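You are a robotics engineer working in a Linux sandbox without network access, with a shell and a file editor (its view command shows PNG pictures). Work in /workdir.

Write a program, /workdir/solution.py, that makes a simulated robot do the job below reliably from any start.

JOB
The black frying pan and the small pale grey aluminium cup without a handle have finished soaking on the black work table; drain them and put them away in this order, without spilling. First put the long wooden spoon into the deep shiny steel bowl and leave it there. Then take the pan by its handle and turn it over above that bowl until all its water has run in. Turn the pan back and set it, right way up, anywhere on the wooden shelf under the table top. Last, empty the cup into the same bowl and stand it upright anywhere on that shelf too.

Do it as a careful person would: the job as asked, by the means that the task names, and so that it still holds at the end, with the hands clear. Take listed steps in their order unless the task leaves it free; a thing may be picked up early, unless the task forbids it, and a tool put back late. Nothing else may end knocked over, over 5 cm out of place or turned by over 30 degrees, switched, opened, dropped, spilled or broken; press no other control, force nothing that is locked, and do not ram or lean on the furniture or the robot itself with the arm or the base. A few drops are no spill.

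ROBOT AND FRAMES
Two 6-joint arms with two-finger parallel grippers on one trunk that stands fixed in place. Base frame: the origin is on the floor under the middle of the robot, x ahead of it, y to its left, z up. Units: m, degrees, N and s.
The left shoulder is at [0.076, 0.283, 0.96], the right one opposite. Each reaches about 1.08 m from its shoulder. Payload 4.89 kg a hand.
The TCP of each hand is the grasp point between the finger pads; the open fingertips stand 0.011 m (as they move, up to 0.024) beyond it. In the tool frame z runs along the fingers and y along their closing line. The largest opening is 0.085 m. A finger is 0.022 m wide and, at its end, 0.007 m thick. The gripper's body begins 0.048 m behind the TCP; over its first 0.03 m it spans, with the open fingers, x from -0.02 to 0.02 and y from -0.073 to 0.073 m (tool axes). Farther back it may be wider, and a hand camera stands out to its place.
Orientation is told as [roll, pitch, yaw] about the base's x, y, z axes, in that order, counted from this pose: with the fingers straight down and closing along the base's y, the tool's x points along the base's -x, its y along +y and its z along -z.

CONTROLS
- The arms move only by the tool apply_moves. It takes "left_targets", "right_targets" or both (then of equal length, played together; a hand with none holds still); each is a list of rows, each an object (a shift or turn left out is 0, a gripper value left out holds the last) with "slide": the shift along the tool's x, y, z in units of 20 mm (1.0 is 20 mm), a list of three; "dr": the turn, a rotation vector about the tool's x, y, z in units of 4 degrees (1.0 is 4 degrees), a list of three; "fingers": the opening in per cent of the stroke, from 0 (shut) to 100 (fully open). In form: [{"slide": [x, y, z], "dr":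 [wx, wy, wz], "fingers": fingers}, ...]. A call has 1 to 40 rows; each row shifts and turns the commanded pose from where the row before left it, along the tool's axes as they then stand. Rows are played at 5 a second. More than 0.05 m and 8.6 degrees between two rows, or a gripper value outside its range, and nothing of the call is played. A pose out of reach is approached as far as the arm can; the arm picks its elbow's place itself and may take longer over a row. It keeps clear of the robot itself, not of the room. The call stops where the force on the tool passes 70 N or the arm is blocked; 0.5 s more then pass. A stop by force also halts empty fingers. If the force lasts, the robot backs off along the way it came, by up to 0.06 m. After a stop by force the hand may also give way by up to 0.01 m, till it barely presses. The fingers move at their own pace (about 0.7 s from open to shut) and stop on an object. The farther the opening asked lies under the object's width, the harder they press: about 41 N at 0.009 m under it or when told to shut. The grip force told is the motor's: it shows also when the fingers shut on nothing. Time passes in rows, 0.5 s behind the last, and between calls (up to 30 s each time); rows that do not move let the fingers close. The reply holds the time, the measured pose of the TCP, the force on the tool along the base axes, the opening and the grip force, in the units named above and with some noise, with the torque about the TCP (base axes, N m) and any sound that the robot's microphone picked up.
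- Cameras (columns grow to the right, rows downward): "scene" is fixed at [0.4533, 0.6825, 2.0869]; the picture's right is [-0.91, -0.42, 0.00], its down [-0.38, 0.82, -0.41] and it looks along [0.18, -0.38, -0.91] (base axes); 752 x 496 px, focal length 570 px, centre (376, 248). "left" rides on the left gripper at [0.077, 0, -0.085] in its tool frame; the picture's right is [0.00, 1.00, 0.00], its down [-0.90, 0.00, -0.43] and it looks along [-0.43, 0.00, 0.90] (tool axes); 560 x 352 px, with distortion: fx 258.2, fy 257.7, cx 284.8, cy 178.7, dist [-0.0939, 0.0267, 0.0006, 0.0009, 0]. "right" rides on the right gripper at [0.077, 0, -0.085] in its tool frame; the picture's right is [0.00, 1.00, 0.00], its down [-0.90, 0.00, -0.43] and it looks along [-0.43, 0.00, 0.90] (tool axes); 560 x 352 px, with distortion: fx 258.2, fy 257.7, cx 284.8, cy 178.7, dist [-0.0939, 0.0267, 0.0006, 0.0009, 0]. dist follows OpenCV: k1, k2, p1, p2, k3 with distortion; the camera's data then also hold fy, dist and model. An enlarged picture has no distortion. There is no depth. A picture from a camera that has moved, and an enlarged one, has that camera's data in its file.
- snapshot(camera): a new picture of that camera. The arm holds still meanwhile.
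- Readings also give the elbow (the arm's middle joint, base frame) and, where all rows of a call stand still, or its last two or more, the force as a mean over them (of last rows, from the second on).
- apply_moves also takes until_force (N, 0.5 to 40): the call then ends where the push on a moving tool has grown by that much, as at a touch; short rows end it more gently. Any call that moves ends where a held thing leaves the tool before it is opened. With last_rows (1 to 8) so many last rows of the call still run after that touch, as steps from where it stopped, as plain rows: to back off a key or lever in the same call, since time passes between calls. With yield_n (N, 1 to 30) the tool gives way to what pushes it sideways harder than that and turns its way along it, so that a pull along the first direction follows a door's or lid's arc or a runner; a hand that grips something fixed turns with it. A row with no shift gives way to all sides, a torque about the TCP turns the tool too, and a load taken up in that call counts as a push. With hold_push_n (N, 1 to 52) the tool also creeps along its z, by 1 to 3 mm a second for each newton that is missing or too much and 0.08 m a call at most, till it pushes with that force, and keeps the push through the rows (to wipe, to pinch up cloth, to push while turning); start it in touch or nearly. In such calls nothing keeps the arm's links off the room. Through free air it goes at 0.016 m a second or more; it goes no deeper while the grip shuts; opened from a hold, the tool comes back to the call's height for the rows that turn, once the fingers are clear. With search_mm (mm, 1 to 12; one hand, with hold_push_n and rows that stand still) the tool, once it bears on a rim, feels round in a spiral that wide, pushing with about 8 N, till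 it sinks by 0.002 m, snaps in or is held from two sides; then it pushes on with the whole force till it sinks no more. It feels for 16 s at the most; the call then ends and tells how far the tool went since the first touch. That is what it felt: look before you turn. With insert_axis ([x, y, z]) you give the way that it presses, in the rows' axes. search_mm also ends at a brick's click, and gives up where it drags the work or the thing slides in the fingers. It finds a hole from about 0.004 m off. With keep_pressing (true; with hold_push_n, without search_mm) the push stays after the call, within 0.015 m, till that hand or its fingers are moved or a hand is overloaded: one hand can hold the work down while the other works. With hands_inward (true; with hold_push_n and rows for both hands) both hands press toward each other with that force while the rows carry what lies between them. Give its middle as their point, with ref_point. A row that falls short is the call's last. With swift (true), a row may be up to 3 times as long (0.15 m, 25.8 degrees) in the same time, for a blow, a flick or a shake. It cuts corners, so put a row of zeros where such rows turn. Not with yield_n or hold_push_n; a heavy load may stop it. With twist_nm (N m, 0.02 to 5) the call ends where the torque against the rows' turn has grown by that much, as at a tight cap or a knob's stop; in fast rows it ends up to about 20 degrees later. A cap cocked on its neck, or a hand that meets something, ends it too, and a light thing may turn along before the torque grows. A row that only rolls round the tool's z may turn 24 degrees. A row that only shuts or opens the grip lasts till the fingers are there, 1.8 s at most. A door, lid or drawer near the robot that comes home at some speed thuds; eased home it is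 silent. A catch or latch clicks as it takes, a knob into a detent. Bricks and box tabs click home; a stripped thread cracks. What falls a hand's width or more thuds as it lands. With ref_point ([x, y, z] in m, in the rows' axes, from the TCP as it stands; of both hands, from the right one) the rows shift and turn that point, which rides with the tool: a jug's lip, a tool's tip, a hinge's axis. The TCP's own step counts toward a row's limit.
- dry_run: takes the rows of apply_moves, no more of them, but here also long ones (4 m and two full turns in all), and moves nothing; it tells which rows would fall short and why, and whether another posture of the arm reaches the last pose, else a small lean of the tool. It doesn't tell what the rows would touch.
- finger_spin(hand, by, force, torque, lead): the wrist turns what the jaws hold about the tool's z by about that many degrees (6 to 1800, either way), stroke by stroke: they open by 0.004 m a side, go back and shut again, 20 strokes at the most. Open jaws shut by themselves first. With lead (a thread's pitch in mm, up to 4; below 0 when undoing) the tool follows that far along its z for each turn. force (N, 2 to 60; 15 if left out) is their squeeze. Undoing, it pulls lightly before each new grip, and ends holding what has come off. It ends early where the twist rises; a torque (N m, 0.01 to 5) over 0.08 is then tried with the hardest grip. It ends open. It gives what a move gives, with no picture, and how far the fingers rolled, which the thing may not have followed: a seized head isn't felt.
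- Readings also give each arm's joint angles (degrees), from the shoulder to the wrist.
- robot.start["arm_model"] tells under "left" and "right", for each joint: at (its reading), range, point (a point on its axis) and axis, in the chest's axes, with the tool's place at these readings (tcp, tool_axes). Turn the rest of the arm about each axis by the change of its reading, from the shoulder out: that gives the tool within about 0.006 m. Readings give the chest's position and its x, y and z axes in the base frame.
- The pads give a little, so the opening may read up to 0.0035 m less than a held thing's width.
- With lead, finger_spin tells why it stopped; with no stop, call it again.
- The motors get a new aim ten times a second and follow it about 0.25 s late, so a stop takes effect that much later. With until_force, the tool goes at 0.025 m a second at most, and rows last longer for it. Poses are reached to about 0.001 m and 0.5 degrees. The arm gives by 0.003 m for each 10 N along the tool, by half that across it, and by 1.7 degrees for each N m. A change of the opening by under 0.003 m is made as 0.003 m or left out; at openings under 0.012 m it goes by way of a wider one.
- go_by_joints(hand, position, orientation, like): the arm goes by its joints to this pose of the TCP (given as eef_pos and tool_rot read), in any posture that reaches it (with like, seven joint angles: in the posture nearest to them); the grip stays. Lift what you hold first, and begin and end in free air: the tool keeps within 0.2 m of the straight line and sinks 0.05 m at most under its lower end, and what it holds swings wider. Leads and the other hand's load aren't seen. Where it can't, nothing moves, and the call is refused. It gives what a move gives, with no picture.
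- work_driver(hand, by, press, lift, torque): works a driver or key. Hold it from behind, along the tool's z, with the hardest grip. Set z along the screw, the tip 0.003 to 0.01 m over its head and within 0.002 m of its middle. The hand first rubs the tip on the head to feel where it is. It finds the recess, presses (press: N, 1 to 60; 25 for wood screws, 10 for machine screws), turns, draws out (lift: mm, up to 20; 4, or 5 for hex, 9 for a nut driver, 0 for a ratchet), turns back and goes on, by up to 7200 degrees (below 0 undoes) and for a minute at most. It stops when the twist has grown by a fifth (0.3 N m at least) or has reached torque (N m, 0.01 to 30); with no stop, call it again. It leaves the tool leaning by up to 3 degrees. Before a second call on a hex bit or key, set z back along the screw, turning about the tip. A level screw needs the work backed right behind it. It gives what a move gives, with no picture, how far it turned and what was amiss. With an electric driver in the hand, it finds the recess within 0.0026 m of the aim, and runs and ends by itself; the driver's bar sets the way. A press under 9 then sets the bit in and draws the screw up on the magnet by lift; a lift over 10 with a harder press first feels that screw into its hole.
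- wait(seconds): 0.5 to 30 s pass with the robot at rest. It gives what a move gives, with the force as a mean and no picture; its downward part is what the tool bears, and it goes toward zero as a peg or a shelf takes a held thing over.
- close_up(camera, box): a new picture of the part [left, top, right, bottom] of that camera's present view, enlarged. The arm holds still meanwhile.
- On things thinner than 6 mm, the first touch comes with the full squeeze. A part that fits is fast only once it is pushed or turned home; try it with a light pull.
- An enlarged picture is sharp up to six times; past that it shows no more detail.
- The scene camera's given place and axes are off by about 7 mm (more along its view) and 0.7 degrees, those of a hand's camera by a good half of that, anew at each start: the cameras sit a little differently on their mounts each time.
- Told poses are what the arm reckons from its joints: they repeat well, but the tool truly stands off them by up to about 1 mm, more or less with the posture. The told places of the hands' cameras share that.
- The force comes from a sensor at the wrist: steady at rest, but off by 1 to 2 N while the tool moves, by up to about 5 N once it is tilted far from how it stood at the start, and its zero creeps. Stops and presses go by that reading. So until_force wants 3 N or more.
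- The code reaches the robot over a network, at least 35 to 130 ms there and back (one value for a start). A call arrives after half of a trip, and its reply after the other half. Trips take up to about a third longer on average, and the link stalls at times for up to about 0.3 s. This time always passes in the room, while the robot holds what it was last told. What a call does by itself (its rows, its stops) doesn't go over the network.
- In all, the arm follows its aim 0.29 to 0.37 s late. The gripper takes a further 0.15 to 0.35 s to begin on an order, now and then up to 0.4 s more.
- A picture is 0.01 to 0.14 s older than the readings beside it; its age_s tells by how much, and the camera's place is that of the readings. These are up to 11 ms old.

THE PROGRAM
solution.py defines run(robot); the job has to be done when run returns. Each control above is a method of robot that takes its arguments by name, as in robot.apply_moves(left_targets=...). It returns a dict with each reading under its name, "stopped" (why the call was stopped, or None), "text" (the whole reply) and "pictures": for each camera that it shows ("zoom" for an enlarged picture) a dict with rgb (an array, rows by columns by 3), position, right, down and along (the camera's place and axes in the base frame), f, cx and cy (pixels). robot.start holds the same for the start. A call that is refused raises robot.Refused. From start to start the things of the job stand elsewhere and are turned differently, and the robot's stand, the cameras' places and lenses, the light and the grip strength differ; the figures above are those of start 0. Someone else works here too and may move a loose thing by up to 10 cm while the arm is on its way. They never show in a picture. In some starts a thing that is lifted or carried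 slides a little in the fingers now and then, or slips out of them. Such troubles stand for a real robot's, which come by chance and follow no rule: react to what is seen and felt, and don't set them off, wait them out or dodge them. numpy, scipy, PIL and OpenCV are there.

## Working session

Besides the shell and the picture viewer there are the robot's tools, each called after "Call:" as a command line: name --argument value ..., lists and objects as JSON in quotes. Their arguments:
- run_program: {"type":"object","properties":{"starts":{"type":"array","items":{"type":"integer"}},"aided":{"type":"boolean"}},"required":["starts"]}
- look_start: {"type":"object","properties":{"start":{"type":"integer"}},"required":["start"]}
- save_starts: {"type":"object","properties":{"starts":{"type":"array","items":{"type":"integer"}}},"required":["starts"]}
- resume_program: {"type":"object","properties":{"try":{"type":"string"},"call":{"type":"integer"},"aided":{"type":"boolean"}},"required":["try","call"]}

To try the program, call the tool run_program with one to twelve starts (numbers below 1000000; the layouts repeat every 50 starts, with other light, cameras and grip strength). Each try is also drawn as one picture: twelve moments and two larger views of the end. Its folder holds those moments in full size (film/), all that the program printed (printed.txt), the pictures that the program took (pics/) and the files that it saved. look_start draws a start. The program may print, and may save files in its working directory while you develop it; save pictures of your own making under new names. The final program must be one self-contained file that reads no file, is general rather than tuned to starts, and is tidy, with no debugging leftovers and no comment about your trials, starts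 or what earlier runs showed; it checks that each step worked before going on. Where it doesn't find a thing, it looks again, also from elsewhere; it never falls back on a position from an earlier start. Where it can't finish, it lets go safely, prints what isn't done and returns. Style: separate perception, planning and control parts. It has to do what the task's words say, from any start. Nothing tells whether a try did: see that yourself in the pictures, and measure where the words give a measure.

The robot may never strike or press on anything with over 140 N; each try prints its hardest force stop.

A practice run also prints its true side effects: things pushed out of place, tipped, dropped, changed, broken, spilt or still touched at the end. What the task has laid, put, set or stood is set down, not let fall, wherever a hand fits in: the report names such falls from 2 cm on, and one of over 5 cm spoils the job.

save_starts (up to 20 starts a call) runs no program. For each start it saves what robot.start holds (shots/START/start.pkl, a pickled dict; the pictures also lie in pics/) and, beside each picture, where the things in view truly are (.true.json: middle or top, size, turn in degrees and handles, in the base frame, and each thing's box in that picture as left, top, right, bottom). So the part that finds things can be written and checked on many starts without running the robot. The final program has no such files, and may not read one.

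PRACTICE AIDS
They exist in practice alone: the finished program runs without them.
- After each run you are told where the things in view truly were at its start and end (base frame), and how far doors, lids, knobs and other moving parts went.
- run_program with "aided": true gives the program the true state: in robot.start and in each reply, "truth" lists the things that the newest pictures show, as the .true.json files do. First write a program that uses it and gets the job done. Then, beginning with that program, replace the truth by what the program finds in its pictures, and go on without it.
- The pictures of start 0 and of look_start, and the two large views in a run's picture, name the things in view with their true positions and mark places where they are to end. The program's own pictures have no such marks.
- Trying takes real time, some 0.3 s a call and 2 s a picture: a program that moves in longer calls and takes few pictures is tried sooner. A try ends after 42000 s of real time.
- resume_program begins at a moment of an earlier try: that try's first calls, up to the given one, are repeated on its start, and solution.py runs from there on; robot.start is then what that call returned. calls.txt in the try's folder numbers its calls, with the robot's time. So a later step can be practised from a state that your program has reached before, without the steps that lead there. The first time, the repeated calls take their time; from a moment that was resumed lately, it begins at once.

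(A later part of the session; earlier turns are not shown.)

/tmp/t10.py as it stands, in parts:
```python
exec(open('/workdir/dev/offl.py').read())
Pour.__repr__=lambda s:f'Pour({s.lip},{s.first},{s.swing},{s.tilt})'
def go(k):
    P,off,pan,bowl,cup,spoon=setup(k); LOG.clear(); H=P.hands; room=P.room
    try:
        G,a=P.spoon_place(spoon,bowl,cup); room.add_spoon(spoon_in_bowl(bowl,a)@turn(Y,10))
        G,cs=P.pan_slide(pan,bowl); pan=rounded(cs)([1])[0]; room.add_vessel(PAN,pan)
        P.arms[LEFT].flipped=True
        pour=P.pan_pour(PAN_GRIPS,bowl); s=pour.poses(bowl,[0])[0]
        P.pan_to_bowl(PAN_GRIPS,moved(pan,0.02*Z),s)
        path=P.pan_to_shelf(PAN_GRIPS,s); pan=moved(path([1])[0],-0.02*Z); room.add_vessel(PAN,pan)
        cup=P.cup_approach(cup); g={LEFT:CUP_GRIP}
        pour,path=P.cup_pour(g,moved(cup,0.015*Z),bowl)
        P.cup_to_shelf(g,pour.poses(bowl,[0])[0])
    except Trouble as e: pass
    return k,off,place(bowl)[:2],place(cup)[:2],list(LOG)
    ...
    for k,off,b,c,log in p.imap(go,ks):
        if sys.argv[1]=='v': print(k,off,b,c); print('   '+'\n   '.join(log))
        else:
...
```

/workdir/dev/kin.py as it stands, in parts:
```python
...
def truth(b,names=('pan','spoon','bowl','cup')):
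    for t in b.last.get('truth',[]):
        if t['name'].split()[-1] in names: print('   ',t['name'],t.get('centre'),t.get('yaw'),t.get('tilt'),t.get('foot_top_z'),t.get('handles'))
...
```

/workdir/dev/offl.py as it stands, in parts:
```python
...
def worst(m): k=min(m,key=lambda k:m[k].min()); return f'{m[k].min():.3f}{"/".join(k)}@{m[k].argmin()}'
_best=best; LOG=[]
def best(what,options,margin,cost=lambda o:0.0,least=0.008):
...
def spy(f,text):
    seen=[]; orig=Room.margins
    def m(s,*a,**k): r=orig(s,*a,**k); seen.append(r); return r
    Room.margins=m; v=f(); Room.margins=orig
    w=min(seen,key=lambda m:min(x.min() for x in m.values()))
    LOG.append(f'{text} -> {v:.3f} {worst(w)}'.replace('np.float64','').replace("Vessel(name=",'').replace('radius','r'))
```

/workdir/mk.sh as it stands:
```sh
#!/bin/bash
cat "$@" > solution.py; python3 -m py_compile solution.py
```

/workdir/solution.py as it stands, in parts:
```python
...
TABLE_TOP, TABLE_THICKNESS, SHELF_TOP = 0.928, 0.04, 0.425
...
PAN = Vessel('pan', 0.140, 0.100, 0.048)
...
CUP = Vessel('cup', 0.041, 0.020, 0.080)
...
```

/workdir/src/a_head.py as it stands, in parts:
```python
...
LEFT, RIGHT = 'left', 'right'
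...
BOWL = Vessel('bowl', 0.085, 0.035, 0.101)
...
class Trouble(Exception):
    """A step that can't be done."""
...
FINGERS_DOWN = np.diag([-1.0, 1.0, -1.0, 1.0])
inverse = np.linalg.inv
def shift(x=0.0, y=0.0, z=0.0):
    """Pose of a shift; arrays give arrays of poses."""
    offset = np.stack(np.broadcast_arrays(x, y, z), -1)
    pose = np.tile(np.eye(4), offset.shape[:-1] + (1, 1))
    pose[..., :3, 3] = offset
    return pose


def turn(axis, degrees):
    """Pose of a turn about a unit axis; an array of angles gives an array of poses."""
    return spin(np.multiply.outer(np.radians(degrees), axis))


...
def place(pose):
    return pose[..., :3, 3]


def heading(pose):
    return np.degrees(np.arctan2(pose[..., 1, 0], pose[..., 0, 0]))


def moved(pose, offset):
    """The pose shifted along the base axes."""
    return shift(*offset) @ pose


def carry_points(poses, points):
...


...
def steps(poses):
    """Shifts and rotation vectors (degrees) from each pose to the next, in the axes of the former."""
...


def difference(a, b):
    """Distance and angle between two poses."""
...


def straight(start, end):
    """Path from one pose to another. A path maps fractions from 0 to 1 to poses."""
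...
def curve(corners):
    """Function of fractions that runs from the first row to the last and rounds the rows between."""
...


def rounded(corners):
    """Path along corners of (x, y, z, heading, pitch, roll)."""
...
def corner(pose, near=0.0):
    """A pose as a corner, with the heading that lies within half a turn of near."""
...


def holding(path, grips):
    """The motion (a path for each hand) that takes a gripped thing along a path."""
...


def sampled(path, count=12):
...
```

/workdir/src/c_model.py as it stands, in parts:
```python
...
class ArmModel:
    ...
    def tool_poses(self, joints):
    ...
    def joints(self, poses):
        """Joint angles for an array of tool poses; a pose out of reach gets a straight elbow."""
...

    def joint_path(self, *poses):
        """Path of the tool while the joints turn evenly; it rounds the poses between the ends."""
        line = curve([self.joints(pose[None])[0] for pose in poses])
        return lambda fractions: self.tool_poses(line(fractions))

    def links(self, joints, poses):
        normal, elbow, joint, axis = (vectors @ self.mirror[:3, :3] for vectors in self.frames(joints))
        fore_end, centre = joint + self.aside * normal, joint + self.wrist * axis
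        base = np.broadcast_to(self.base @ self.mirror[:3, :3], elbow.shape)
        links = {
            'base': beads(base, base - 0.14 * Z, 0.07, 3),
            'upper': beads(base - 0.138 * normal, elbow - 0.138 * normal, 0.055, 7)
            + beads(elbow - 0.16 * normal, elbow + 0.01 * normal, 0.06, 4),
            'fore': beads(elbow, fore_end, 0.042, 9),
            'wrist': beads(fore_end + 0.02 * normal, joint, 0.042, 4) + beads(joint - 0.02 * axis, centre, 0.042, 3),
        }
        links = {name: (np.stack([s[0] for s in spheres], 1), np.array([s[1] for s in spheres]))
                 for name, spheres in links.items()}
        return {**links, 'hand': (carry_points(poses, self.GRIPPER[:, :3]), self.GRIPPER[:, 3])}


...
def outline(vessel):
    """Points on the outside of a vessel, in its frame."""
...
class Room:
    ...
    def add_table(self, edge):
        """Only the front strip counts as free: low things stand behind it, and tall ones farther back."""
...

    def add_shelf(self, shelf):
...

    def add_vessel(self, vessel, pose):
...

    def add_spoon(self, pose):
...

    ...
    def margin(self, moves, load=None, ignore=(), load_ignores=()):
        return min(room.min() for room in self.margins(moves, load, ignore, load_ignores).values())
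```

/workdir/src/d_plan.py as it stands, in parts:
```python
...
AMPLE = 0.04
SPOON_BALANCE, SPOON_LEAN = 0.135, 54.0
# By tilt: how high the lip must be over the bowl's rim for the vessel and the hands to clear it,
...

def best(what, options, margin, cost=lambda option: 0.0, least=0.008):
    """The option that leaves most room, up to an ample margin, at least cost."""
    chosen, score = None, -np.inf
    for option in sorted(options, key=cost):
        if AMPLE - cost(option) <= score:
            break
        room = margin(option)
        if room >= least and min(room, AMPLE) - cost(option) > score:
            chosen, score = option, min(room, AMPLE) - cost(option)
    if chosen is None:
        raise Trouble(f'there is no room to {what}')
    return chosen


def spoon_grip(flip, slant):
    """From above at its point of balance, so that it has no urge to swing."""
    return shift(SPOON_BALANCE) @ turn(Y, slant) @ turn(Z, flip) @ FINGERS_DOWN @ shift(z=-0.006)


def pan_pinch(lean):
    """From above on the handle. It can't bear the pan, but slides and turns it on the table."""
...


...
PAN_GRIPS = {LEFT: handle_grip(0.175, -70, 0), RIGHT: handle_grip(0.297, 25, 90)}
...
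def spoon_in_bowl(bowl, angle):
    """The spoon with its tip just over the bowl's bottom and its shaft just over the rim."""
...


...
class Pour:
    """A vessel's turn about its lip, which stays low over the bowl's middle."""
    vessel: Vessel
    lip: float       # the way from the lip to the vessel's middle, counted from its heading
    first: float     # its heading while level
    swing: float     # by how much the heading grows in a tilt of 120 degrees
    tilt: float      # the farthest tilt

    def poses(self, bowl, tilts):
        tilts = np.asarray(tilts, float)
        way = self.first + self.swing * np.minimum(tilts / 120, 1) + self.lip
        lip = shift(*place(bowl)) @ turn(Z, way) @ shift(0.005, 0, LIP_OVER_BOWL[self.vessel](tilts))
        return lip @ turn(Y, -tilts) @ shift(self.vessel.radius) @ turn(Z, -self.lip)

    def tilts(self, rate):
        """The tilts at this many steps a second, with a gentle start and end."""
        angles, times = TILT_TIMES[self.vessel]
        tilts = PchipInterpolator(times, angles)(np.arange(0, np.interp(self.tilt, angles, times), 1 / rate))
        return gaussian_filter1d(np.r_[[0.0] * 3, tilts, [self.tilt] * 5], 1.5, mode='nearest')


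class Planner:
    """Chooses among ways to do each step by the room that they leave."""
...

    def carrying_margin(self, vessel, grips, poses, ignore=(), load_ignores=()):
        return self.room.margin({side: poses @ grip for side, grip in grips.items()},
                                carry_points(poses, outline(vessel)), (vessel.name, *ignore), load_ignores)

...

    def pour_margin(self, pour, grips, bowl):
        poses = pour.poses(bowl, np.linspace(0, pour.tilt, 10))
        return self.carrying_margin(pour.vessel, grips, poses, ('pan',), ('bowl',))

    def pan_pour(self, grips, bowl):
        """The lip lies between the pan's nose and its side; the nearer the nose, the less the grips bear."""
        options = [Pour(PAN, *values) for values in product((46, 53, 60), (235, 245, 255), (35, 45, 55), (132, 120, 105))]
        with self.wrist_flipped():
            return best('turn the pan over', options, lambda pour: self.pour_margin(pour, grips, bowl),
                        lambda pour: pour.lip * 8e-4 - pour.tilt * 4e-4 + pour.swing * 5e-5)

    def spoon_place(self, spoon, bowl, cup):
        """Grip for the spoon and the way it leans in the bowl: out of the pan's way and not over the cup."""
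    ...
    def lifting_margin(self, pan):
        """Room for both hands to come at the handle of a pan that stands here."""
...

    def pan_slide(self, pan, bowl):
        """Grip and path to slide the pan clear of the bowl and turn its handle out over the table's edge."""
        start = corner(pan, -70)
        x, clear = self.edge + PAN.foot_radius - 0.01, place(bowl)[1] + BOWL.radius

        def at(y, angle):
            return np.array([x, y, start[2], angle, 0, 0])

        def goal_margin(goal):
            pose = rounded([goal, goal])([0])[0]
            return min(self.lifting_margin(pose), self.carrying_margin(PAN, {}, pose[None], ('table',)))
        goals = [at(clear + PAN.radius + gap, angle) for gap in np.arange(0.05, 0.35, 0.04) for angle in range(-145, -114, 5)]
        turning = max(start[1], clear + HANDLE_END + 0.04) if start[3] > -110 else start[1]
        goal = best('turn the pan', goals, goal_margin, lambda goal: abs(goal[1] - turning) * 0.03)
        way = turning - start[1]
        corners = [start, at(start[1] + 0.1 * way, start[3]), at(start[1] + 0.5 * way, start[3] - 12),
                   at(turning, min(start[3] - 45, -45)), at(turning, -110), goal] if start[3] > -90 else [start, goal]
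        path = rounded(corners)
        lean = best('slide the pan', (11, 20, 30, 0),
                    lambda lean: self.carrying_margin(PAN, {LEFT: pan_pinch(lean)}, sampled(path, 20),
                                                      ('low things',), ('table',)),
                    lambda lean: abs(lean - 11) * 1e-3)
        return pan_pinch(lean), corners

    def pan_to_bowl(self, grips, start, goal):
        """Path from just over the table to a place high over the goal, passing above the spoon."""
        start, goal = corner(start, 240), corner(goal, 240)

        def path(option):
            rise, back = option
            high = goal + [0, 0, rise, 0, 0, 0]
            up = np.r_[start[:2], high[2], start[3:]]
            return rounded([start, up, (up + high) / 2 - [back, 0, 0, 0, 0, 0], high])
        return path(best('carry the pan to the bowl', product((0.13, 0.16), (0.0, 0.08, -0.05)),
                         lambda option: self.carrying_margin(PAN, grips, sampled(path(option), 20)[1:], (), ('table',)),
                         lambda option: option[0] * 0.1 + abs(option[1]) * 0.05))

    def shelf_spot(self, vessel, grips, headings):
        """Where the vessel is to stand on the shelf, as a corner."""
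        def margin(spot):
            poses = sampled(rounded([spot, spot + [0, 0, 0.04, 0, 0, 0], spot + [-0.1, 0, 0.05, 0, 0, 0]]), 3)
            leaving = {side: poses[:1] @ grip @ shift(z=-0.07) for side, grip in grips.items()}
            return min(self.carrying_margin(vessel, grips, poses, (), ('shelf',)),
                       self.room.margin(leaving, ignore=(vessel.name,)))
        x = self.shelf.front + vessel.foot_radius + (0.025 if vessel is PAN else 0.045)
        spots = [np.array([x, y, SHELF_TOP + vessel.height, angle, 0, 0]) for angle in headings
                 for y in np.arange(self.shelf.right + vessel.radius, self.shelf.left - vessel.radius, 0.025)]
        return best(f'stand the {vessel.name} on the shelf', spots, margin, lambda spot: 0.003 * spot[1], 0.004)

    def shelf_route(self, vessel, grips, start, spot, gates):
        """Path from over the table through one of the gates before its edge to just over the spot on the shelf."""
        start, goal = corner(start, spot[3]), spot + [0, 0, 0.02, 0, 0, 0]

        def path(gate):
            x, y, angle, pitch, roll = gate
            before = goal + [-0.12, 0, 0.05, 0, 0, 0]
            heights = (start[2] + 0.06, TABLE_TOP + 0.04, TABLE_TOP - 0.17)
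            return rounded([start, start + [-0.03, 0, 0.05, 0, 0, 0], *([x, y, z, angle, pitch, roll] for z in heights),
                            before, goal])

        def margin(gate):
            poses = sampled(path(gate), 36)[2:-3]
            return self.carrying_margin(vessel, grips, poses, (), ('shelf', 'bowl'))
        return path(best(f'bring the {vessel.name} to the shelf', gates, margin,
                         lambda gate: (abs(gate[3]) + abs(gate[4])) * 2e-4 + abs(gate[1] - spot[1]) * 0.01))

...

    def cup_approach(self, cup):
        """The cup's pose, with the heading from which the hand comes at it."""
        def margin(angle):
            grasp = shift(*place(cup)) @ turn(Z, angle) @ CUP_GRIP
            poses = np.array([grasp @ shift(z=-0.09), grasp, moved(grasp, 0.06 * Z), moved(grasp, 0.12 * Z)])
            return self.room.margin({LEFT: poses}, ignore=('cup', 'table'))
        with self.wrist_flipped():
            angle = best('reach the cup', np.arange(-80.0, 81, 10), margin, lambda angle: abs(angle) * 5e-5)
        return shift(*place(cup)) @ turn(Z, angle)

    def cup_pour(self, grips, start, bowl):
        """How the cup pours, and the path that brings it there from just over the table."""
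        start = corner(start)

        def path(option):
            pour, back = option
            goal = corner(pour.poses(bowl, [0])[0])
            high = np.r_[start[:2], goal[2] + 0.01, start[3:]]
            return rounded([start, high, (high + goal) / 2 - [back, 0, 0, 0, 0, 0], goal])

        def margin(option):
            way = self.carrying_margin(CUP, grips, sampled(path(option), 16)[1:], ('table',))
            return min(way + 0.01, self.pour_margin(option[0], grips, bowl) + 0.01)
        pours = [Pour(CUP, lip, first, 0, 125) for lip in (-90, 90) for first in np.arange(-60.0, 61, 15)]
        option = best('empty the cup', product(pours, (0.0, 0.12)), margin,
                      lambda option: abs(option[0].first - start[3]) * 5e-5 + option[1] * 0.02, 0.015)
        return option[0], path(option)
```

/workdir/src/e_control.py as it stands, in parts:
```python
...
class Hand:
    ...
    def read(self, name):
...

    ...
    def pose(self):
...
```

```bash
cd /workdir; python3 - <<'E'
s=open('src/d_plan.py').read()
a=s.index("def best("); b=s.index("def spoon_grip")
s=s[:a]+'''def least(margins):
    return min(room.min() for room in margins.values())


def best(what, options, margin, cost=lambda option: 0.0, needed=0.008, ample=AMPLE):
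    """The option that leaves most room, up to an ample margin, at least cost."""
    chosen, score = None, -np.inf
    for option in sorted(options, key=cost):
        if ample - cost(option) <= score:
            break
        room = margin(option)
        if room >= needed and min(room, ample) - cost(option) > score:
            chosen, score = option, min(room, ample) - cost(option)
    if chosen is None:
        raise Trouble(f'there is no room to {what}')
    return chosen


def eased(what, sketches, freedom, margins):
    """The corners of a way that leaves room: the most promising sketch, with its inner corners shifted as needed."""
    def lack(corners):
        return np.maximum(AMPLE - np.concatenate(list(margins(corners).values())), 0)

    def shifted(values, corners):
        return corners + np.pad(values.reshape(len(corners) - 2, -1) * freedom, ((1, 1), (0, 0)))
    sketches = sorted((np.array(corners, float) for corners in sketches), key=lambda corners: np.sum(lack(corners) ** 2))
    ends = margins(sketches[0])
    enough = min(0.025, min(min(room[0], room[-1]) for room in ends.values()) - 0.003)
    results = []
    for corners in sketches[:3]:
        if least(margins(corners)) < enough + 0.002:
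            values = least_squares(lambda values: np.r_[lack(shifted(values, corners)) ** 1.5, 0.004 * values],
                                   np.zeros(corners[1:-1].size), x_scale=0.05, max_nfev=20, ftol=0.01).x
            corners = shifted(values, corners)
        results.append((least(margins(corners)), corners))
        if results[-1][0] >= enough:
            return corners
    return best(what, results, lambda result: result[0])[1]


'''+s[b:]
a=s.index("    def carrying_margin("); b=s.index("    def pour_margin")
s=s[:a]+'''    def carrying_margins(self, vessel, grips, poses, ignore=(), load_ignores=()):
        return self.room.margins({side: poses @ grip for side, grip in grips.items()},
                                 carry_points(poses, outline(vessel)), (vessel.name, *ignore), load_ignores)

    def transit(self, side, goal, load=None, ignore=()):
        """Motion through free air in which the joints turn evenly: over the things, or round the table's edge."""
        arm, start = self.arms[side], self.hands[side]

        def margins(corners):
            poses = arm.tool_poses(sampled(curve(corners), 30))
            return self.room.margins({side: poses}, None if load is None else carry_points(poses, load), ignore)
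        ways = [[moved(start, rise * Z), moved(goal, rise * Z)] for rise in (0.0, 0.1, 0.2)]
        if min(place(start)[2], place(goal)[2]) < TABLE_TOP:
            ways += [[moved(pose, [self.edge - 0.12 - place(pose)[0], aside, 0.05]) for pose in (start, goal)]
                     for aside in (0.0, 0.2, -0.2)]
        sketches = [[arm.joints(pose[None])[0] for pose in (start, *way, goal)] for way in ways]
        line = curve(eased(f'move the {side} arm', sketches, 150.0, margins))
        return {side: lambda fractions: arm.tool_poses(line(fractions))}

    def route(self, what, vessel, grips, sketches, freedom, load_ignores):
        """Path of a carried vessel."""
        return rounded(eased(what, sketches, freedom, lambda corners: self.carrying_margins(
            vessel, grips, sampled(rounded(corners), 6 * len(corners)), (), load_ignores)))

'''+s[b:]
s=s.replace("return self.carrying_margin(pour.vessel, grips, poses, ('pan',), ('bowl',))","return least(self.carrying_margins(pour.vessel, grips, poses, ('pan',), ('bowl',)))")
s=s.replace("lambda pour: pour.lip * 8e-4 - pour.tilt * 4e-4 + pour.swing * 5e-5)","lambda pour: pour.lip * 6e-4 - pour.tilt * 4e-4 + pour.swing * 5e-5, ample=0.022)")
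s=s.replace("return min(self.lifting_margin(pose), self.carrying_margin(PAN, {}, pose[None], ('table',)))","lifted = shift(z=np.array([0, 0.06, 0.12, 0.18])) @ pose\n            return min(self.lifting_margin(pose), least(self.carrying_margins(PAN, {}, lifted, ('table',))) - 0.03)")
s=s.replace('''lambda lean: self.carrying_margin(PAN, {LEFT: pan_pinch(lean)}, sampled(path, 20),
                                                      ('low things',), ('table',)),''','''lambda lean: least(self.carrying_margins(PAN, {LEFT: pan_pinch(lean)}, sampled(path, 20),
                                                             ('low things',), ('table', 'tall things'))),''')
a=s.index("    def pan_to_bowl("); b=s.index("    def shelf_spot")
s=s[:a]+'''    def pan_to_bowl(self, grips, start, goal):
        """Level path from just over the table to a place high over the goal, passing above the spoon."""
        start, goal = corner(start, 240), corner(goal, 240)
        up = np.r_[start[:2], goal[2], start[3:]]
        return self.route('carry the pan to the bowl', PAN, grips, [[start, (start + 3 * up) / 4, (up + goal) / 2, goal]],
                          LEVEL, ('table',))

'''+s[b:]
s=s.replace("return min(self.carrying_margin(vessel, grips, poses, (), ('shelf',)),","return min(least(self.carrying_margins(vessel, grips, poses, (), ('shelf',))),")
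a=s.index("    def shelf_route("); b=s.index("    def cup_approach")
s=s[:a]+'''    def shelf_route(self, vessel, grips, start, spot, gates, freedom):
        """Path from over the bowl through one of the gates before the table's edge to just over the spot on the shelf."""
        start, goal = corner(start, spot[3]), spot + [0, 0, 0.03, 0, 0, 0]
        heights = (start[2], TABLE_TOP + 0.03, TABLE_TOP - 0.14)
        sketches = [[start, *(np.insert(gate, 2, z) for z in heights), goal + [-0.2, 0, 0.15, 0, 0, 0],
                     goal + [-0.08, 0, 0.03, 0, 0, 0], goal] for gate in gates]
        return self.route(f'bring the {vessel.name} to the shelf', vessel, grips, sketches, freedom, ())

    def pan_to_shelf(self, grips, start):
        spot = self.shelf_spot(PAN, grips, np.arange(200.0, 236, 5))
        gates = [(self.edge - 0.19, y, angle, -10, -10) for y, angle in ((0.15, 230), (0.3, 245), (0.4, 260), (0.5, 275))]
        return self.shelf_route(PAN, grips, start, spot, gates, ANY_WAY)

    def cup_to_shelf(self, grips, start):
        spot = self.shelf_spot(CUP, grips, np.arange(-45.0, 46, 15))
        gates = [(self.edge - 0.11, y, angle, 0, 0) for y, angle in product((-0.1, 0.1, 0.3, 0.6, 0.8), (-60, -20, 20, 60))]
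        return self.shelf_route(CUP, grips, start, spot, gates, LEVEL)

'''+s[b:]
a=s.index("    def cup_pour(")
s=s[:a]+'''    def cup_pour(self, grips, start, bowl):
        pours = [Pour(CUP, lip, first, 0, 125) for lip in (-90, 90) for first in np.arange(-60.0, 61, 15)]
        return best('empty the cup', pours, lambda pour: self.pour_margin(pour, grips, bowl),
                    lambda pour: abs(pour.first - heading(start)) * 5e-5
                    + 0.05 * difference(start, pour.poses(bowl, [0])[0])[0], 0.005, 0.02)

    def cup_to_bowl(self, grips, start, goal):
        start, goal = corner(start), corner(goal)
        up = np.r_[start[:2], goal[2] + 0.01, start[3:]]
        sketches = [[start, up, (up + goal) / 2 - [back, 0, 0, 0, 0, 0], goal] for back in (0.0, 0.12)]
        return self.route('carry the cup to the bowl', CUP, grips, sketches, LEVEL, ('table',))


'''
s=s.replace("SPOON_BALANCE, SPOON_LEAN =","# How far the corners of a path may shift and turn, relative to each other.\nLEVEL, ANY_WAY = np.array([1, 1, 1, 200, 0, 0]), np.array([1, 1, 1, 200, 100, 100])\nSPOON_BALANCE, SPOON_LEAN =")
open('src/d_plan.py','w').write(s)
s=open('src/c_model.py').read()
a=s.index("    def joint_path("); b=s.index("    def links(")
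s=s[:a]+s[b:]
s=s.replace("        return min(room.min() for room in self.margins(moves, load, ignore, load_ignores).values())","        return least(self.margins(moves, load, ignore, load_ignores))")
open('src/c_model.py','w').write(s)
s=open('dev/offl.py').read()
a=s.index("_best=best"); b=s.index("def spy")
s=s[:a]+'''_best=best; _eased=eased; LOG=[]
def best(what,options,margin,cost=lambda o:0.0,needed=0.008,ample=AMPLE):
    options=list(options); t=time.time()
    if isinstance(options[0],tuple) and isinstance(options[0][-1],np.ndarray):
        global LAST; LAST=max(options,key=margin)[1]; return _best(what,options,margin,cost,needed,ample)
    try: o=_best(what,options,margin,cost,needed,ample)
    except Trouble:
        o=max(options,key=margin); spy(lambda:margin(o),f'FAIL {what} {o}'); raise
    spy(lambda:margin(o),f'{what} {o} {time.time()-t:.1f}s'); return o
def eased(what,sk,freedom,margins):
    t=time.time()
    try: c=_eased(what,sk,freedom,margins)
    except Trouble: spy(lambda:least(margins(LAST)),f'FAIL {what}'); raise
    spy(lambda:least(margins(c)),f'{what} {time.time()-t:.1f}s'+(f' {c[1:-1].round(2).tolist()}' if 'c' in sys.argv[1] else '')); return c
'''+s[b:]
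open('dev/offl.py','w').write(s)
s=open('/tmp/t10.py').read()
s=s.replace("P.pan_to_bowl(PAN_GRIPS,moved(pan,0.02*Z),s)","P.pan_to_bowl(PAN_GRIPS,moved(pan,0.02*Z),moved(s,0.13*Z))").replace("P.pan_to_shelf(PAN_GRIPS,s); pan=moved(path([1])[0],-0.02*Z)","P.pan_to_shelf(PAN_GRIPS,moved(s,0.04*Z)); pan=moved(path([1])[0],-0.03*Z)")
s=s.replace("pour,path=P.cup_pour(g,moved(cup,0.015*Z),bowl)","pour=P.cup_pour(g,cup,bowl); P.cup_to_bowl(g,moved(cup,0.03*Z),pour.poses(bowl,[0])[0])").replace("sys.argv[1]=='v'","sys.argv[1][0]=='v'")
open('/tmp/t10.py','w').write(s)
E
export OMP_NUM_THREADS=1 OPENBLAS_NUM_THREADS=1; time python3 /tmp/t10.py vc 0 32
```

```text
0 0.0 [0.679 0.142] [ 0.671 -0.114]
   turn the pan over Pour(46,255,35,120) 0.1s -> 0.022 0.022left/itself@5
   lean the spoon in the bowl (180, 25, (45.0)) 0.0s -> 0.022 0.044left/table@0
   turn the pan [   0.66     0.457    0.976 -130.       0.       0.   ] 0.2s -> 0.021 0.023left/joints@0
   slide the pan 11 0.0s -> 0.020 0.020left/joints@0
   turn the pan over Pour(46,255,35,120) 0.1s -> 0.022 0.022left/itself@5
   carry the pan to the bowl 0.0s [[0.66, 0.46, 1.17, 230.0, 0.0, 0.0], [0.71, 0.24, 1.23, 242.5, 0.0, 0.0]] -> 0.009 0.009left/joints@23
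   stand the pan on the shelf [  0.845   0.275   0.473 210.      0.      0.   ] 0.8s -> 0.022 0.022left/table@0
   bring the pan to the shelf 2.2s [[0.35, 0.49, 1.19, 271.21, -9.59, -10.06], [0.37, 0.5, 0.96, 274.26, -10.0, -10.12], [0.42, 0.5, 0.83, 279.17, -12.33, -12.79], [0.71, 0.26, 0.7, 213.62, -2.87, -3.25], [0.76, 0.34, 0.54, 205.89, 0.07, 0.14]] -> 0.025 0.025load/right leg@41
   reach the cup -10.0 0.0s -> 0.054 0.054left/itself@0
   empty the cup Pour(-90,-15.0,0,125) 0.0s -> 0.022 0.022left/bowl@6
   carry the cup to the bowl 0.0s [[0.67, -0.11, 1.14, -10.0, 0.0, 0.0], [0.55, -0.01, 1.13, -12.5, 0.0, 0.0]] -> 0.020 0.020load/bowl@23
   stand the cup on the shelf [  0.785   0.476   0.505 -15.      0.      0.   ] 0.7s -> 0.018 0.018left/shelf@0
   bring the cup to the shelf 0.2s [[0.46, 0.8, 1.13, 60.0, 0.0, 0.0], [0.46, 0.8, 0.96, 60.0, 0.0, 0.0], [0.46, 0.8, 0.79, 60.0, 0.0, 0.0], [0.58, 0.48, 0.68, -15.0, 0.0, 0.0], [0.7, 0.48, 0.57, -15.0, 0.0, 0.0]] -> 0.020 0.020load/bowl@0
32 0.2 [0.79  0.426] [0.666 0.182]
   turn the pan over Pour(60,235,35,105) 0.2s -> 0.026 0.026load/low things@3
   lean the spoon in the bowl (180, 25, (75.0)) 0.0s -> 0.026 0.027left/low things@1
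   turn the pan [   0.66     0.701    0.976 -115.       0.       0.   ] 0.2s -> 0.012 0.012left/table@1
   slide the pan 11 0.0s -> 0.032 0.032left/table@1
   turn the pan over Pour(60,235,35,105) 0.2s -> 0.026 0.026load/low things@3
   carry the pan to the bowl 0.4s [[0.65, 0.7, 1.18, 245.53, 0.0, 0.0], [0.74, 0.51, 1.24, 241.1, 0.0, 0.0]] -> 0.030 0.030left/table@0
   stand the pan on the shelf [  0.845   0.475   0.473 220.      0.      0.   ] 0.8s -> 0.016 0.016left/shelf@0
   bring the pan to the shelf 2.3s [[0.38, 0.5, 1.14, 274.91, -10.0, -9.99], [0.38, 0.5, 0.96, 270.42, -9.51, -9.7], [0.44, 0.45, 0.77, 272.57, -8.46, -17.99], [0.71, 0.49, 0.67, 231.74, -1.06, -6.15], [0.76, 0.53, 0.54, 222.93, -0.19, 0.16]] -> 0.023 0.023load/right leg@41
   reach the cup 0.0 0.0s -> 0.081 0.081left/itself@0
   empty the cup Pour(-90,0.0,0,125) 0.0s -> 0.022 0.022left/bowl@6
   carry the cup to the bowl 0.0s [[0.67, 0.18, 1.14, 0.0, 0.0, 0.0], [0.61, 0.28, 1.13, 0.0, 0.0, 0.0]] -> 0.020 0.020load/bowl@23
   stand the cup on the shelf [  0.785   0.676   0.505 -15.      0.      0.   ] 0.8s -> 0.018 0.018left/shelf@0
   bring the cup to the shelf 1.8s [[0.46, 0.6, 1.22, 60.0, 0.0, 0.0], [0.45, 0.6, 0.96, 59.19, 0.0, 0.0], [0.45, 0.6, 0.79, 58.37, 0.0, 0.0], [0.6, 0.67, 0.68, -7.56, 0.0, 0.0], [0.72, 0.67, 0.57, -10.45, 0.0, 0.0]] -> 0.020 0.020load/bowl@0
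real	0m7.350s
user	0m11.094s
sys	0m0.492s
```

```bash
cd /workdir; cat >> /tmp/t10.py <<'E'
        if sys.argv[1][0]!='v': print('P',k,[l.split()[4] for l in log if 'Pour(' in l and 'pan over' in l][-1:],end=' ')
E
export OMP_NUM_THREADS=1 OPENBLAS_NUM_THREADS=1; time python3 /tmp/t10.py 0.012 | cut -c1-900
```

```text
0 0.0 [0.679 0.142] [ 0.671 -0.114] carry the pan to the bowl 0.0s -> 0.009 0.009left/joints@23
P 0 ['Pour(46,255,35,120)'] 1 0.0 [0.708 0.163] [ 0.748 -0.147] carry the pan to the bowl 0.0s -> 0.010 0.010left/joints@23
P 1 ['Pour(46,255,35,120)'] 2 0.0 [0.788 0.199] [ 0.727 -0.016] carry the pan to the bowl 0.0s -> -0.020 -0.020left/joints@23
P 2 ['Pour(46,255,45,132)'] P 3 ['Pour(46,255,35,120)'] P 4 ['Pour(46,245,55,132)'] P 5 ['Pour(46,255,35,120)'] P 6 ['Pour(46,255,35,120)'] P 7 ['Pour(46,255,35,120)'] P 8 ['Pour(60,255,35,132)'] P 9 ['Pour(46,255,35,120)'] 10 0.0 [0.723 0.116] [ 0.685 -0.183] carry the pan to the bowl 0.0s -> -0.020 -0.020left/joints@23 || bring the pan to the shelf 2.1s -> -0.008 -0.008left/joints@0
P 10 ['Pour(53,255,35,132)'] P 11 ['Pour(46,255,35,120)'] P 12 ['Pour(53,255,45,132)'] P 13 ['Pour(53,255,45,132)'] P 14 ['Pour(46,255,35,120)'] P 15 ['Pour(46,255,35,120)'] 16 0.0 [0.805 0.246] [0.671 0.026] carry the pan to the bowl 0.0s -> 0.005 0.005left/joints@23
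P 16 ['Pour(46,255,35,120)'] P 17 ['Pour(46,255,35,120)'] P 18 ['Pour(46,255,35,120)'] P 19 ['Pour(46,255,35,120)'] 20 0.0 [0.712 0.115] [ 0.725 -0.119] carry the pan to the bowl 0.0s -> -0.020 -0.020left/joints@23 || bring the pan to the shelf 1.8s -> 0.009 0.009left/joints@0
P 20 ['Pour(53,255,35,132)'] P 21 ['Pour(46,255,35,120)'] P 22 ['Pour(46,255,35,120)'] P 23 ['Pour(46,255,35,120)'] P 24 ['Pour(46,255,35,120)'] P 25 ['Pour(53,255,35,120)'] P 26 ['Pour(46,255,35,120)'] P 27 ['Pour(46,255,35,120)'] P 28 ['Pour(53,255,45,132)'] P 29 ['Pour(46,255,35,120)'] P 30 ['Pour(46,255,35,120)'] P 31 ['Pour(46,245,35,120)'] P 32 ['Pour(60,235,35,105)'] 33 0.1 [0.77 0.3 ] [0.624 0.327] turn the pan [   0.66     0.735    0.976 -115.       0.       0.   ] 0.2s -> 0.011 0.011left/joints@0
P 33 ['Pour(46,245,55,120)'] 34 0.0 [0.788 0.23 ] [ 0.733 -0.125] carry the pan to the bowl 0.0s -> -0.001 -0.001left/joints@23
P 34 ['Pour(53,255,35,132)'] P 35 ['Pour(46,255,35,120)'] 36 0.0 [0.643 0.215] [0.809 0.157] FAIL reach the cup 30.0 -> -0.011 -0.011left/bowl@0
P 36 ['Pour(53,255,35,120)'] P 37 ['Pour(46,245,55,132)'] P 38 ['Pour(46,255,35,120)'] P 39 ['Pour(46,245,55,132)'] 
real	1m35.201s
user	3m0.715s
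sys	0m5.461s
```

```bash
cd /workdir; python3 - <<'E'
s=open('src/d_plan.py').read()
s=s.replace("    swing: float     # by how much the heading grows in a tilt of 120 degrees\n","    last: float      # its heading from a tilt of 120 degrees on\n")
s=s.replace("way = self.first + self.swing * np.minimum(tilts / 120, 1) + self.lip","way = np.interp(tilts, (0, 120), (self.first, self.last)) + self.lip")
s=s.replace("product((46, 53, 60), (235, 245, 255), (35, 45, 55), (132, 120, 105))","product((46, 53, 60), (232, 240, 248), (280, 290, 300), (132, 120, 105))")
s=s.replace("pour.lip * 6e-4 - pour.tilt * 4e-4 + pour.swing * 5e-5, ample=0.022","pour.lip * 6e-4 - pour.tilt * 4e-4 + (pour.last - pour.first) * 5e-5, ample=0.02")
s=s.replace("Pour(CUP, lip, first, 0, 125) for lip in (-90, 90) for first in","Pour(CUP, lip, angle, angle, 125) for lip in (-90, 90) for angle in")
s=s.replace('''        poses = pour.poses(bowl, np.linspace(0, pour.tilt, 10))
''','''        poses = pour.poses(bowl, np.linspace(0, pour.tilt, 12))
        if pour.vessel is PAN:
            poses = np.concatenate([[moved(poses[0], OVER_SPOON * Z)], poses])
''')
s=s.replace("SPOON_BALANCE, SPOON_LEAN = 0.135, 54.0","SPOON_BALANCE, SPOON_LEAN, OVER_SPOON = 0.135, 54.0, 0.13")
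open('src/d_plan.py','w').write(s)
E
sed -i 's/s.swing/s.last/' /tmp/t10.py
cat > src/e_control.py <<'E'
# ================================================================================================
# Control
# ================================================================================================
@dataclass(frozen=True)
class Pace:
    """Top speed (m/s), top rate of turn (degrees/s) and the time taken to reach them."""
    speed: float
    turning: float
    ramp: float


BRISK = Pace(0.22, 38, 0.5)
CAREFUL = Pace(0.07, 20, 0.6)
CARRYING = Pace(0.2, 30, 0.9)
STEADY = Pace(0.08, 12, 2.0)
SLIDING = Pace(0.04, 12, 1.6)
CREEPING = Pace(0.012, 4, 1.2)
ROWS_PER_SECOND, ROWS_PER_CALL, STROKE = 5, 40, 0.085


def timed(motion, pace):
    """Cut a motion into runs of poses, one for each call, that start and end gently."""
    fractions = np.linspace(0, 1, 200)
    sizes = [np.linalg.norm(part, axis=1) / top for path in motion.values()
             for part, top in zip(steps(path(fractions)), (pace.speed, pace.turning))]
    clock = np.r_[0, np.cumsum(np.max(sizes, axis=0) + 1e-6)]
    calls = int(np.ceil(clock[-1] / (ROWS_PER_CALL / ROWS_PER_SECOND - pace.ramp)))
    share = clock[-1] / calls
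    ramp = min(pace.ramp, np.sqrt(share * pace.ramp))
    count = min(ROWS_PER_CALL, int(np.ceil((max(share, ramp) + ramp) * ROWS_PER_SECOND)))
    time = (np.arange(count) + 0.5) / ROWS_PER_SECOND
    progress = np.cumsum(np.sin(np.pi / 2 * np.minimum(1, np.minimum(time, time[::-1]) / ramp)) ** 2)
    runs = [np.interp((call + progress / progress[-1]) * share, clock, fractions) for call in range(calls)]
    return [{side: path(run) for side, path in motion.items()} for run in runs]


class Control:
    """Both arms with their grippers and cameras. Aims are the poses that the hands were last told."""

    def __init__(self, robot):
        self.robot, self.reading = robot, robot.start
        self.aims = {side: self.pose(side) for side in (LEFT, RIGHT)}
        self.loaded = set()

    def read(self, side, name):
        return np.array(self.reading[f'{side}_{name}'])

    def pose(self, side):
        pose = shift(*self.read(side, 'eef_pos'))
        pose[:3, :3] = Rotation.from_euler('xyz', self.read(side, 'tool_rot'), degrees=True).as_matrix()
        return pose @ FINGERS_DOWN

    def play(self, moves, opening=None, **options):
        """One row for each pose; tells whether all were played. A loaded arm sags, so its rows start from its aim."""
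        targets = {}
        for side, poses in moves.items():
            start = self.aims[side] if side in self.loaded else self.pose(side)
            rows = [{'slide': (a / 0.02).tolist(), 'dr': (b / 4).tolist()}
                    for a, b in zip(*steps(np.concatenate([[start], poses])))]
            if opening is not None:
                rows[0]['fingers'] = 100 * opening / STROKE
            targets[f'{side}_targets'] = rows
        self.reading = self.robot.apply_moves(**targets, **options)
        for side, poses in moves.items():
            self.aims[side] = self.pose(side) if self.reading['stopped'] else poses[-1]
        return not self.reading['stopped']

    def play_all(self, moves, opening=None):
        for first in range(0, max(map(len, moves.values())), ROWS_PER_CALL):
            if not self.play({side: poses[first:first + ROWS_PER_CALL] for side, poses in moves.items()}, opening):
                raise Trouble(self.reading['stopped'])
        for side in moves:
            distance, angle = difference(self.aims[side], self.pose(side))
            if distance > 0.025 or angle > 7:
                self.aims[side] = self.pose(side)
                raise Trouble(f'the {side} arm fell short of its goal')

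    def follow(self, motion, pace, opening=None):
        for moves in timed(motion, pace):
            self.play_all(moves, opening)

    def go(self, goals, pace, opening=None):
        self.follow({side: straight(self.aims[side], goal) for side, goal in goals.items()}, pace, opening)

    def go_by_joints(self, side, goal, joints):
        angles = Rotation.from_matrix((goal @ FINGERS_DOWN)[:3, :3]).as_euler('xyz', degrees=True)
        self.reading = self.robot.go_by_joints(hand=side, position=place(goal).tolist(),
                                               orientation=angles.tolist(), like=np.insert(joints, 2, 0).tolist())
        self.aims[side] = self.pose(side)
        if self.reading['stopped']:
            raise Trouble(self.reading['stopped'])

    def flipped(self, side):
        return bool(self.read(side, 'joint angles')[5] < 0)

    def lower_to_touch(self, sides, depth, force):
        """Sink until the push has grown by this force; tells whether it did."""
        drops = shift(z=-np.linspace(0, depth, int(np.ceil(depth / 0.003)) + 1)[1:])
        return not self.play({side: drops @ self.aims[side] for side in sides}, until_force=force)

    def set_opening(self, sides, opening):
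        self.reading = self.robot.apply_moves(**{f'{side}_targets': [{'fingers': 100 * opening / STROKE}] for side in sides})

    def grip(self, sides, opening=0.0):
        self.set_opening(sides, opening)
        self.loaded |= set(sides)

    def release(self, sides, opening):
        self.set_opening(sides, opening)
        self.loaded -= set(sides)

    def holds(self, side, least_width, most_width):
        return least_width < self.read(side, 'opening') < most_width and self.read(side, 'grasp_force') > 5

    def weight(self, sides):
        """The downward force on these tools."""
        return -sum(self.read(side, 'wrist_force')[2] for side in sides)

    def wait(self, seconds):
        self.reading = self.robot.wait(seconds=seconds)

    def view(self, camera):
        return View(self.robot.snapshot(camera=camera)['pictures'][camera])


E
cat > dev/base.py <<'E'

import os, time, pickle, sys, json
from types import SimpleNamespace as NS
np.set_printoptions(suppress=True, precision=3, linewidth=200)
class Woke(BaseException): pass
def r1(v): return np.round(v,1).tolist()
class Watch:
    """Dev wrapper: logs calls, keeps the truth of each picture, and can abort when the water wakes."""
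    def __init__(s, robot, guard=True):
        s.r=robot; s.start=dict(robot.start); s.Refused=robot.Refused; s.t=robot.start['t']; s.guard=guard; s.n=0; s.truth={}; s.verbose=False; s.awake=False; s.note(robot.start); s.t0=time.time()
        if 'arm_model' not in s.start: s.start['arm_model']=pickle.load(open('/workdir/shots/0/start.pkl','rb'))['arm_model']
    def note(s,rep):
        for t in rep.get('truth',[]): s.truth[t['name'].split()[-1]]=t
    def __getattr__(s,name):
        def call(**kw):
            t0=time.time(); rep=getattr(s.r,name)(**kw); real=time.time()-t0; s.n+=1; s.note(rep)
            if 'pictures' in rep and rep['pictures'] and 'truth' in rep:
                open('truth.jsonl','a').write(json.dumps({'n':s.n,'cam':list(rep['pictures']),'truth':rep['truth']})+'\n')
            if 't' in rep and name not in('snapshot','close_up'):
                sim=rep['t']-s.t; s.t=rep['t']; s.last=rep
                slow=real>25+9*sim
                if s.verbose or rep.get('stopped') or (slow and not s.awake):
                    print(f'  #{s.n} {name[:5]} t={s.t:.1f} real={real:.0f}/{sim:.1f}',*[f"| {d[0]} F{r1(rep[d+'_wrist_force'])} T{np.round(rep[d+'_wrist_torque'],2).tolist()} o{rep[d+'_opening']*1000:.1f}" for d in (s.verbose or ('left',))],rep.get('stopped') or '',flush=True)
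                s.awake=slow
                if slow and s.guard: raise Woke()
            return rep
        return call
def start_number(): return int(os.getcwd().split('start')[-1].split('_')[0])
def true_pose(t):
    n=t['name'].split()[-1]; c=np.array(t['centre'])
    if n=='pan':
        h=np.array(t['handles'][0]); a=np.degrees(np.arctan2(h[1]-c[1],h[0]-c[0])); return shift(c[0],c[1],t['foot_top_z'][0]+0.048)@turn(Z,a)@shift(-0.088)
    if n=='spoon':
        h=np.array(t['handles'][0]); a=np.degrees(np.arctan2(h[1]-c[1],h[0]-c[0])); d=h-c
        return shift(*c)@turn(Z,a)@turn(Y,-np.degrees(np.arctan2(d[2]+0.001,np.hypot(*d[:2]))))@shift(-0.1495,0,0.001)
    return shift(c[0],c[1],t['foot_top_z'][1])
def brief(t): return f"{t['name'].split()[-1]} c{t['centre']} yaw{t['yaw']} tilt{t['tilt']} z{t['foot_top_z']} h{t.get('handles')}"
E
cat > dev/x6.py <<'E'
class View:
    def __init__(s,p): s.p=p
CAMERA=shift(0.077,0,-0.085); CAMERA[:3,:3]=np.array([[0,1,0],[-np.cos(0.4456),0,-np.sin(0.4456)],[-np.sin(0.4456),0,np.cos(0.4456)]]).T
def looking(eye,target,up=Z):
    a=np.array(target,float)-eye; a/=np.linalg.norm(a); r=np.cross(a,up); r/=np.linalg.norm(r); p=shift(*eye); p[:3,:3]=np.array([r,np.cross(a,r),a]).T; return p@inverse(CAMERA)
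SCALE={0:1.0,50:1.0,100:0.7,150:1.5,200:1.0}
BOTH=(LEFT,RIGHT)
def run(robot):
    try: main(Watch(robot))
    except Woke: print('WOKE')
    except Trouble as e: print('TROUBLE',e)
def main(w):
    C=Control(w); P=Planner(w.start,C.aims); room=P.room; H=C.aims
    C.go({RIGHT:shift(0.35,-0.3,1.3)@FINGERS_DOWN},BRISK)
    C.follow(P.transit(LEFT,shift(0.62,0.3,1.35)@turn(Y,8)@FINGERS_DOWN),BRISK); C.view(LEFT)
    pan,bowl,cup,spoon=(true_pose(w.truth[n]) for n in('pan','bowl','cup','spoon')); off=round(place(pan)[1]-0.5,1)
    P.edge=0.57; P.shelf=NS(front=0.72,right=0.11+off,left=1.08+off,taken=[((0.85,0.68+off),(1.15,1.05+off))]); room.add_table(0.57); room.add_shelf(P.shelf)
    for v,p in((PAN,pan),(BOWL,bowl),(CUP,cup)): room.add_vessel(v,p)
    C.follow(P.transit(RIGHT,looking(place(bowl)+[-0.12,-0.42,0.3],place(bowl)+[0,0,0.1],-Z)),BRISK); C.view(RIGHT)
    G,lean=P.spoon_place(spoon,bowl,cup); g=spoon@G; print(lean)
    C.follow(P.transit(LEFT,g@shift(z=-0.08),ignore=('low things',)),BRISK,0.045); C.view(LEFT); C.go({LEFT:g},CAREFUL); C.grip([LEFT]); print('spoon',C.read(LEFT,'opening'),C.read(LEFT,'grasp_force')); C.view(LEFT)
    C.go({LEFT:moved(g,0.17*Z)},CARRYING); C.view(LEFT)
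    goal=spoon_in_bowl(bowl,lean)@G; load=carry_points(inverse(G),np.outer(np.linspace(0,0.3,8),X))
    C.follow(P.transit(LEFT,moved(goal,0.14*Z),load),CARRYING); C.view(LEFT); C.view(RIGHT)
    print('in hand',corner(inverse(C.pose(LEFT)@inverse(G))@true_pose(w.truth['spoon'])))
    C.go({LEFT:goal},CAREFUL); print('touch',C.lower_to_touch([LEFT],0.012,3)); C.view(RIGHT); print(brief(w.truth['spoon'])); C.release([LEFT],0.04); C.go({LEFT:H[LEFT]@shift(z=-0.08)},CAREFUL); C.view(LEFT); C.view(RIGHT); print(brief(w.truth['spoon']))
    room.add_spoon(true_pose(w.truth['spoon']))
    for k in range(3):
        pan=true_pose(w.truth['pan']); room.add_vessel(PAN,pan); m=P.lifting_margin(pan); print('pan',corner(pan),m)
        if m>0.008: break
        G,cs=P.pan_slide(pan,bowl); g=pan@G
        C.follow(P.transit(LEFT,g@shift(z=-0.08),ignore=('low things',)),BRISK,0.05); C.view(LEFT); C.go({LEFT:g},CAREFUL); C.grip([LEFT]); print('pinched',C.read(LEFT,'opening'),C.read(LEFT,'grasp_force'),cs[-1])
        C.follow(holding(rounded(cs),{LEFT:G}),SLIDING); C.release([LEFT],0.05); C.go({LEFT:H[LEFT]@shift(z=-0.12)},CAREFUL); C.view(LEFT)
    C.go({LEFT:moved(H[LEFT],0.12*Z)},BRISK); C.view(LEFT)
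    gs={s:pan@g for s,g in PAN_GRIPS.items()}
    P.arms[LEFT].flipped=True; high=moved(gs[LEFT]@shift(z=-0.05),0.2*Z); q=P.arms[LEFT].joints(high[None])[0]; print('flip',q,C.read(LEFT,'joint angles'),room.margin({LEFT:high[None]}))
    C.go_by_joints(LEFT,high,q); print(C.read(LEFT,'joint angles')); C.view(LEFT)
    C.follow(P.transit(LEFT,gs[LEFT]@shift(z=-0.07)),BRISK,0.045); C.follow(P.transit(RIGHT,gs[RIGHT]@shift(z=-0.07)),BRISK,0.045); C.view(LEFT); C.view(RIGHT)
    print('ready at call',w.n)
    w.verbose=BOTH; w.guard=False
    C.go(gs,CAREFUL); C.set_opening(BOTH,0.034); C.grip([RIGHT]); C.grip([LEFT]); C.view(LEFT); C.view(RIGHT)
    GS={s:inverse(pan)@H[s] for s in BOTH}
    now=lambda:H[LEFT]@inverse(GS[LEFT]); ref=None
    def rel(tag):
        nonlocal ref
        C.view(RIGHT); t=w.truth['pan']; pts=carry_points(inverse(now()),np.array([t['centre'],t['handles'][0]]))
        if ref is None: ref=pts; print(tag,pts.ravel())
        print(tag,((pts-ref)*1000).round(0).ravel(),t['tilt'],t['foot_top_z'],'err',*[np.array(difference(H[s],C.pose(s))) for s in BOTH],flush=True)
    def carry(path,pace): C.follow(holding(path,GS),pace)
    rel('gripped'); carry(straight(now(),moved(now(),0.025*Z)),CREEPING); rel('25')
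    pour=P.pan_pour(GS,bowl); print(pour.lip,pour.first,pour.last,pour.tilt); s=pour.poses(bowl,[0])[0]
    carry(P.pan_to_bowl(GS,now(),moved(s,OVER_SPOON*Z)),STEADY); rel('high'); C.view(LEFT); w.snapshot(camera='scene'); carry(straight(now(),s),STEADY); rel('bowl'); print('pour at call',w.n)
    poses=pour.poses(bowl,pour.tilts(5*SCALE.get(start_number(),1)))
    for i in range(0,len(poses),40):
        C.play_all({d:poses[i:i+40]@GS[d] for d in BOTH}); rel(f'row{i+40}'); w.snapshot(camera='scene')
    C.wait(1); C.view(LEFT)
    carry(lambda f:pour.poses(bowl,pour.tilt*(1-f)),CARRYING); rel('back'); w.snapshot(camera='scene')
    carry(straight(now(),moved(now(),0.04*Z)),CAREFUL)
    carry(P.pan_to_shelf(GS,now()),CARRYING); rel('shelf'); C.view(LEFT)
    carry(straight(now(),moved(now(),-0.018*Z)),CAREFUL); print('touch',C.lower_to_touch(BOTH,0.025,5)); rel('down')
    C.release(BOTH,0.045); C.go({d:H[d]@shift(z=-0.07) for d in BOTH},CAREFUL); C.view(LEFT); C.view(RIGHT); print(brief(w.truth['pan']),brief(w.truth['spoon'])); print('done at',w.n,time.time()-w.t0)
E
./mk.sh src/a_head.py src/c_model.py src/d_plan.py src/e_control.py dev/base.py dev/x6.py
export OMP_NUM_THREADS=1 OPENBLAS_NUM_THREADS=1; time python3 /tmp/t10.py 0.012 0 2 10 20 32 33 34 | cut -c1-900; grep -n "joint angles" -r runs/017_start0/printed.txt | head -3; cat runs/017_start0/printed.txt | head -20 | cut -c1-200
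```

```text
P 0 ['Pour(46,248,280,120)'] P 2 ['Pour(46,248,300,132)'] P 10 ['Pour(53,240,290,132)'] P 20 ['Pour(53,240,290,132)'] 32 0.2 [0.79  0.426] [0.666 0.182] turn the pan over Pour(53,232,300,132) 0.4s -> 0.009 0.009left/right@12 || lean the spoon in the bowl (180, 25, (45.0)) 0.0s -> 0.009 0.019left/low things@1 || turn the pan over Pour(53,232,300,132) 0.4s -> 0.009 0.009left/right@12
P 32 ['Pour(53,232,300,132)'] 33 0.1 [0.77 0.3 ] [0.624 0.327] turn the pan [   0.66     0.735    0.976 -115.       0.       0.   ] 0.2s -> 0.011 0.011left/joints@0
P 33 ['Pour(53,248,300,132)'] P 34 ['Pour(53,248,290,132)'] 
left -50 1 [[ -1.287  -5.472 134.988 211.825  93.064 -80.338]] camera in pan [ 0.169 -0.118 -0.   ]
[ -1.4 -13.9   0.  109.9  -1.7 -92.8  99.6]
 right 0 1 90 [[ 39.289  19.161  98.236 194.946  74.641  -3.347]]
   every row is in reach
   reached (np.float64(0.00046250234756072147), np.float64(0.8868831031900137)) None [-1.2 -1.2  0. ] 
 right 0 1 0 [[ 39.289  19.161  98.236 194.946  74.641  86.653]]
   every row is in reach
   reached (np.float64(0.00041730667129980594), np.float64(0.14142134726241967)) None [-1.7 -1.3  0.5] 
 right 45 1 0 [[ 25.525  28.238  85.423 173.619  17.077  69.613]]
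   every row is in reach
   reached (np.float64(0.0011721819182745593), np.float64(0.23528664743650637)) None [-2.7 -1.2  2.9] 
left -70 -1 [[-19.008  -5.701 138.283 217.643  55.688  98.507]] camera in pan [ 0.271 -0.058  0.021]
[-19.1 -17.1   0.  114.3   2.2 -55.4 -81.3]
 right 0 1 90 [[ 39.289  19.161  98.236 194.946  74.641  -3.347]]
   every row is in reach
   reached (np.float64(0.0014603421808198334), np.float64(0.9552405195154349)) None [-1.7 -1.   0.6] 
 right 0 1 0 [[ 39.289  19.161  98.236 194.946  74.641  86.653]]
   every row is in reach
   reached (np.float64(0.0005036649687961583), np.float64(0.24487766449524942)) None [-1.9 -1.1  0.3] 
 right 45 1 0 [[ 25.525  28.238  85.423 173.619  17.077  69.613]]
real	0m32.623s
user	0m52.211s
sys	0m2.069s
```

```bash
cd /workdir; sed -i 's/^SCALE=.*/SCALE={150:1.5,200:0.7}/' dev/x6.py; sed -i 's/(pour.last - pour.first) \* 5e-5, ample=0.02)/(pour.last - pour.first) * 5e-5, 0.012, 0.02)/' src/d_plan.py; ./mk.sh src/a_head.py src/c_model.py src/d_plan.py src/e_control.py dev/base.py dev/x6.py
```

```text
(no output)
```

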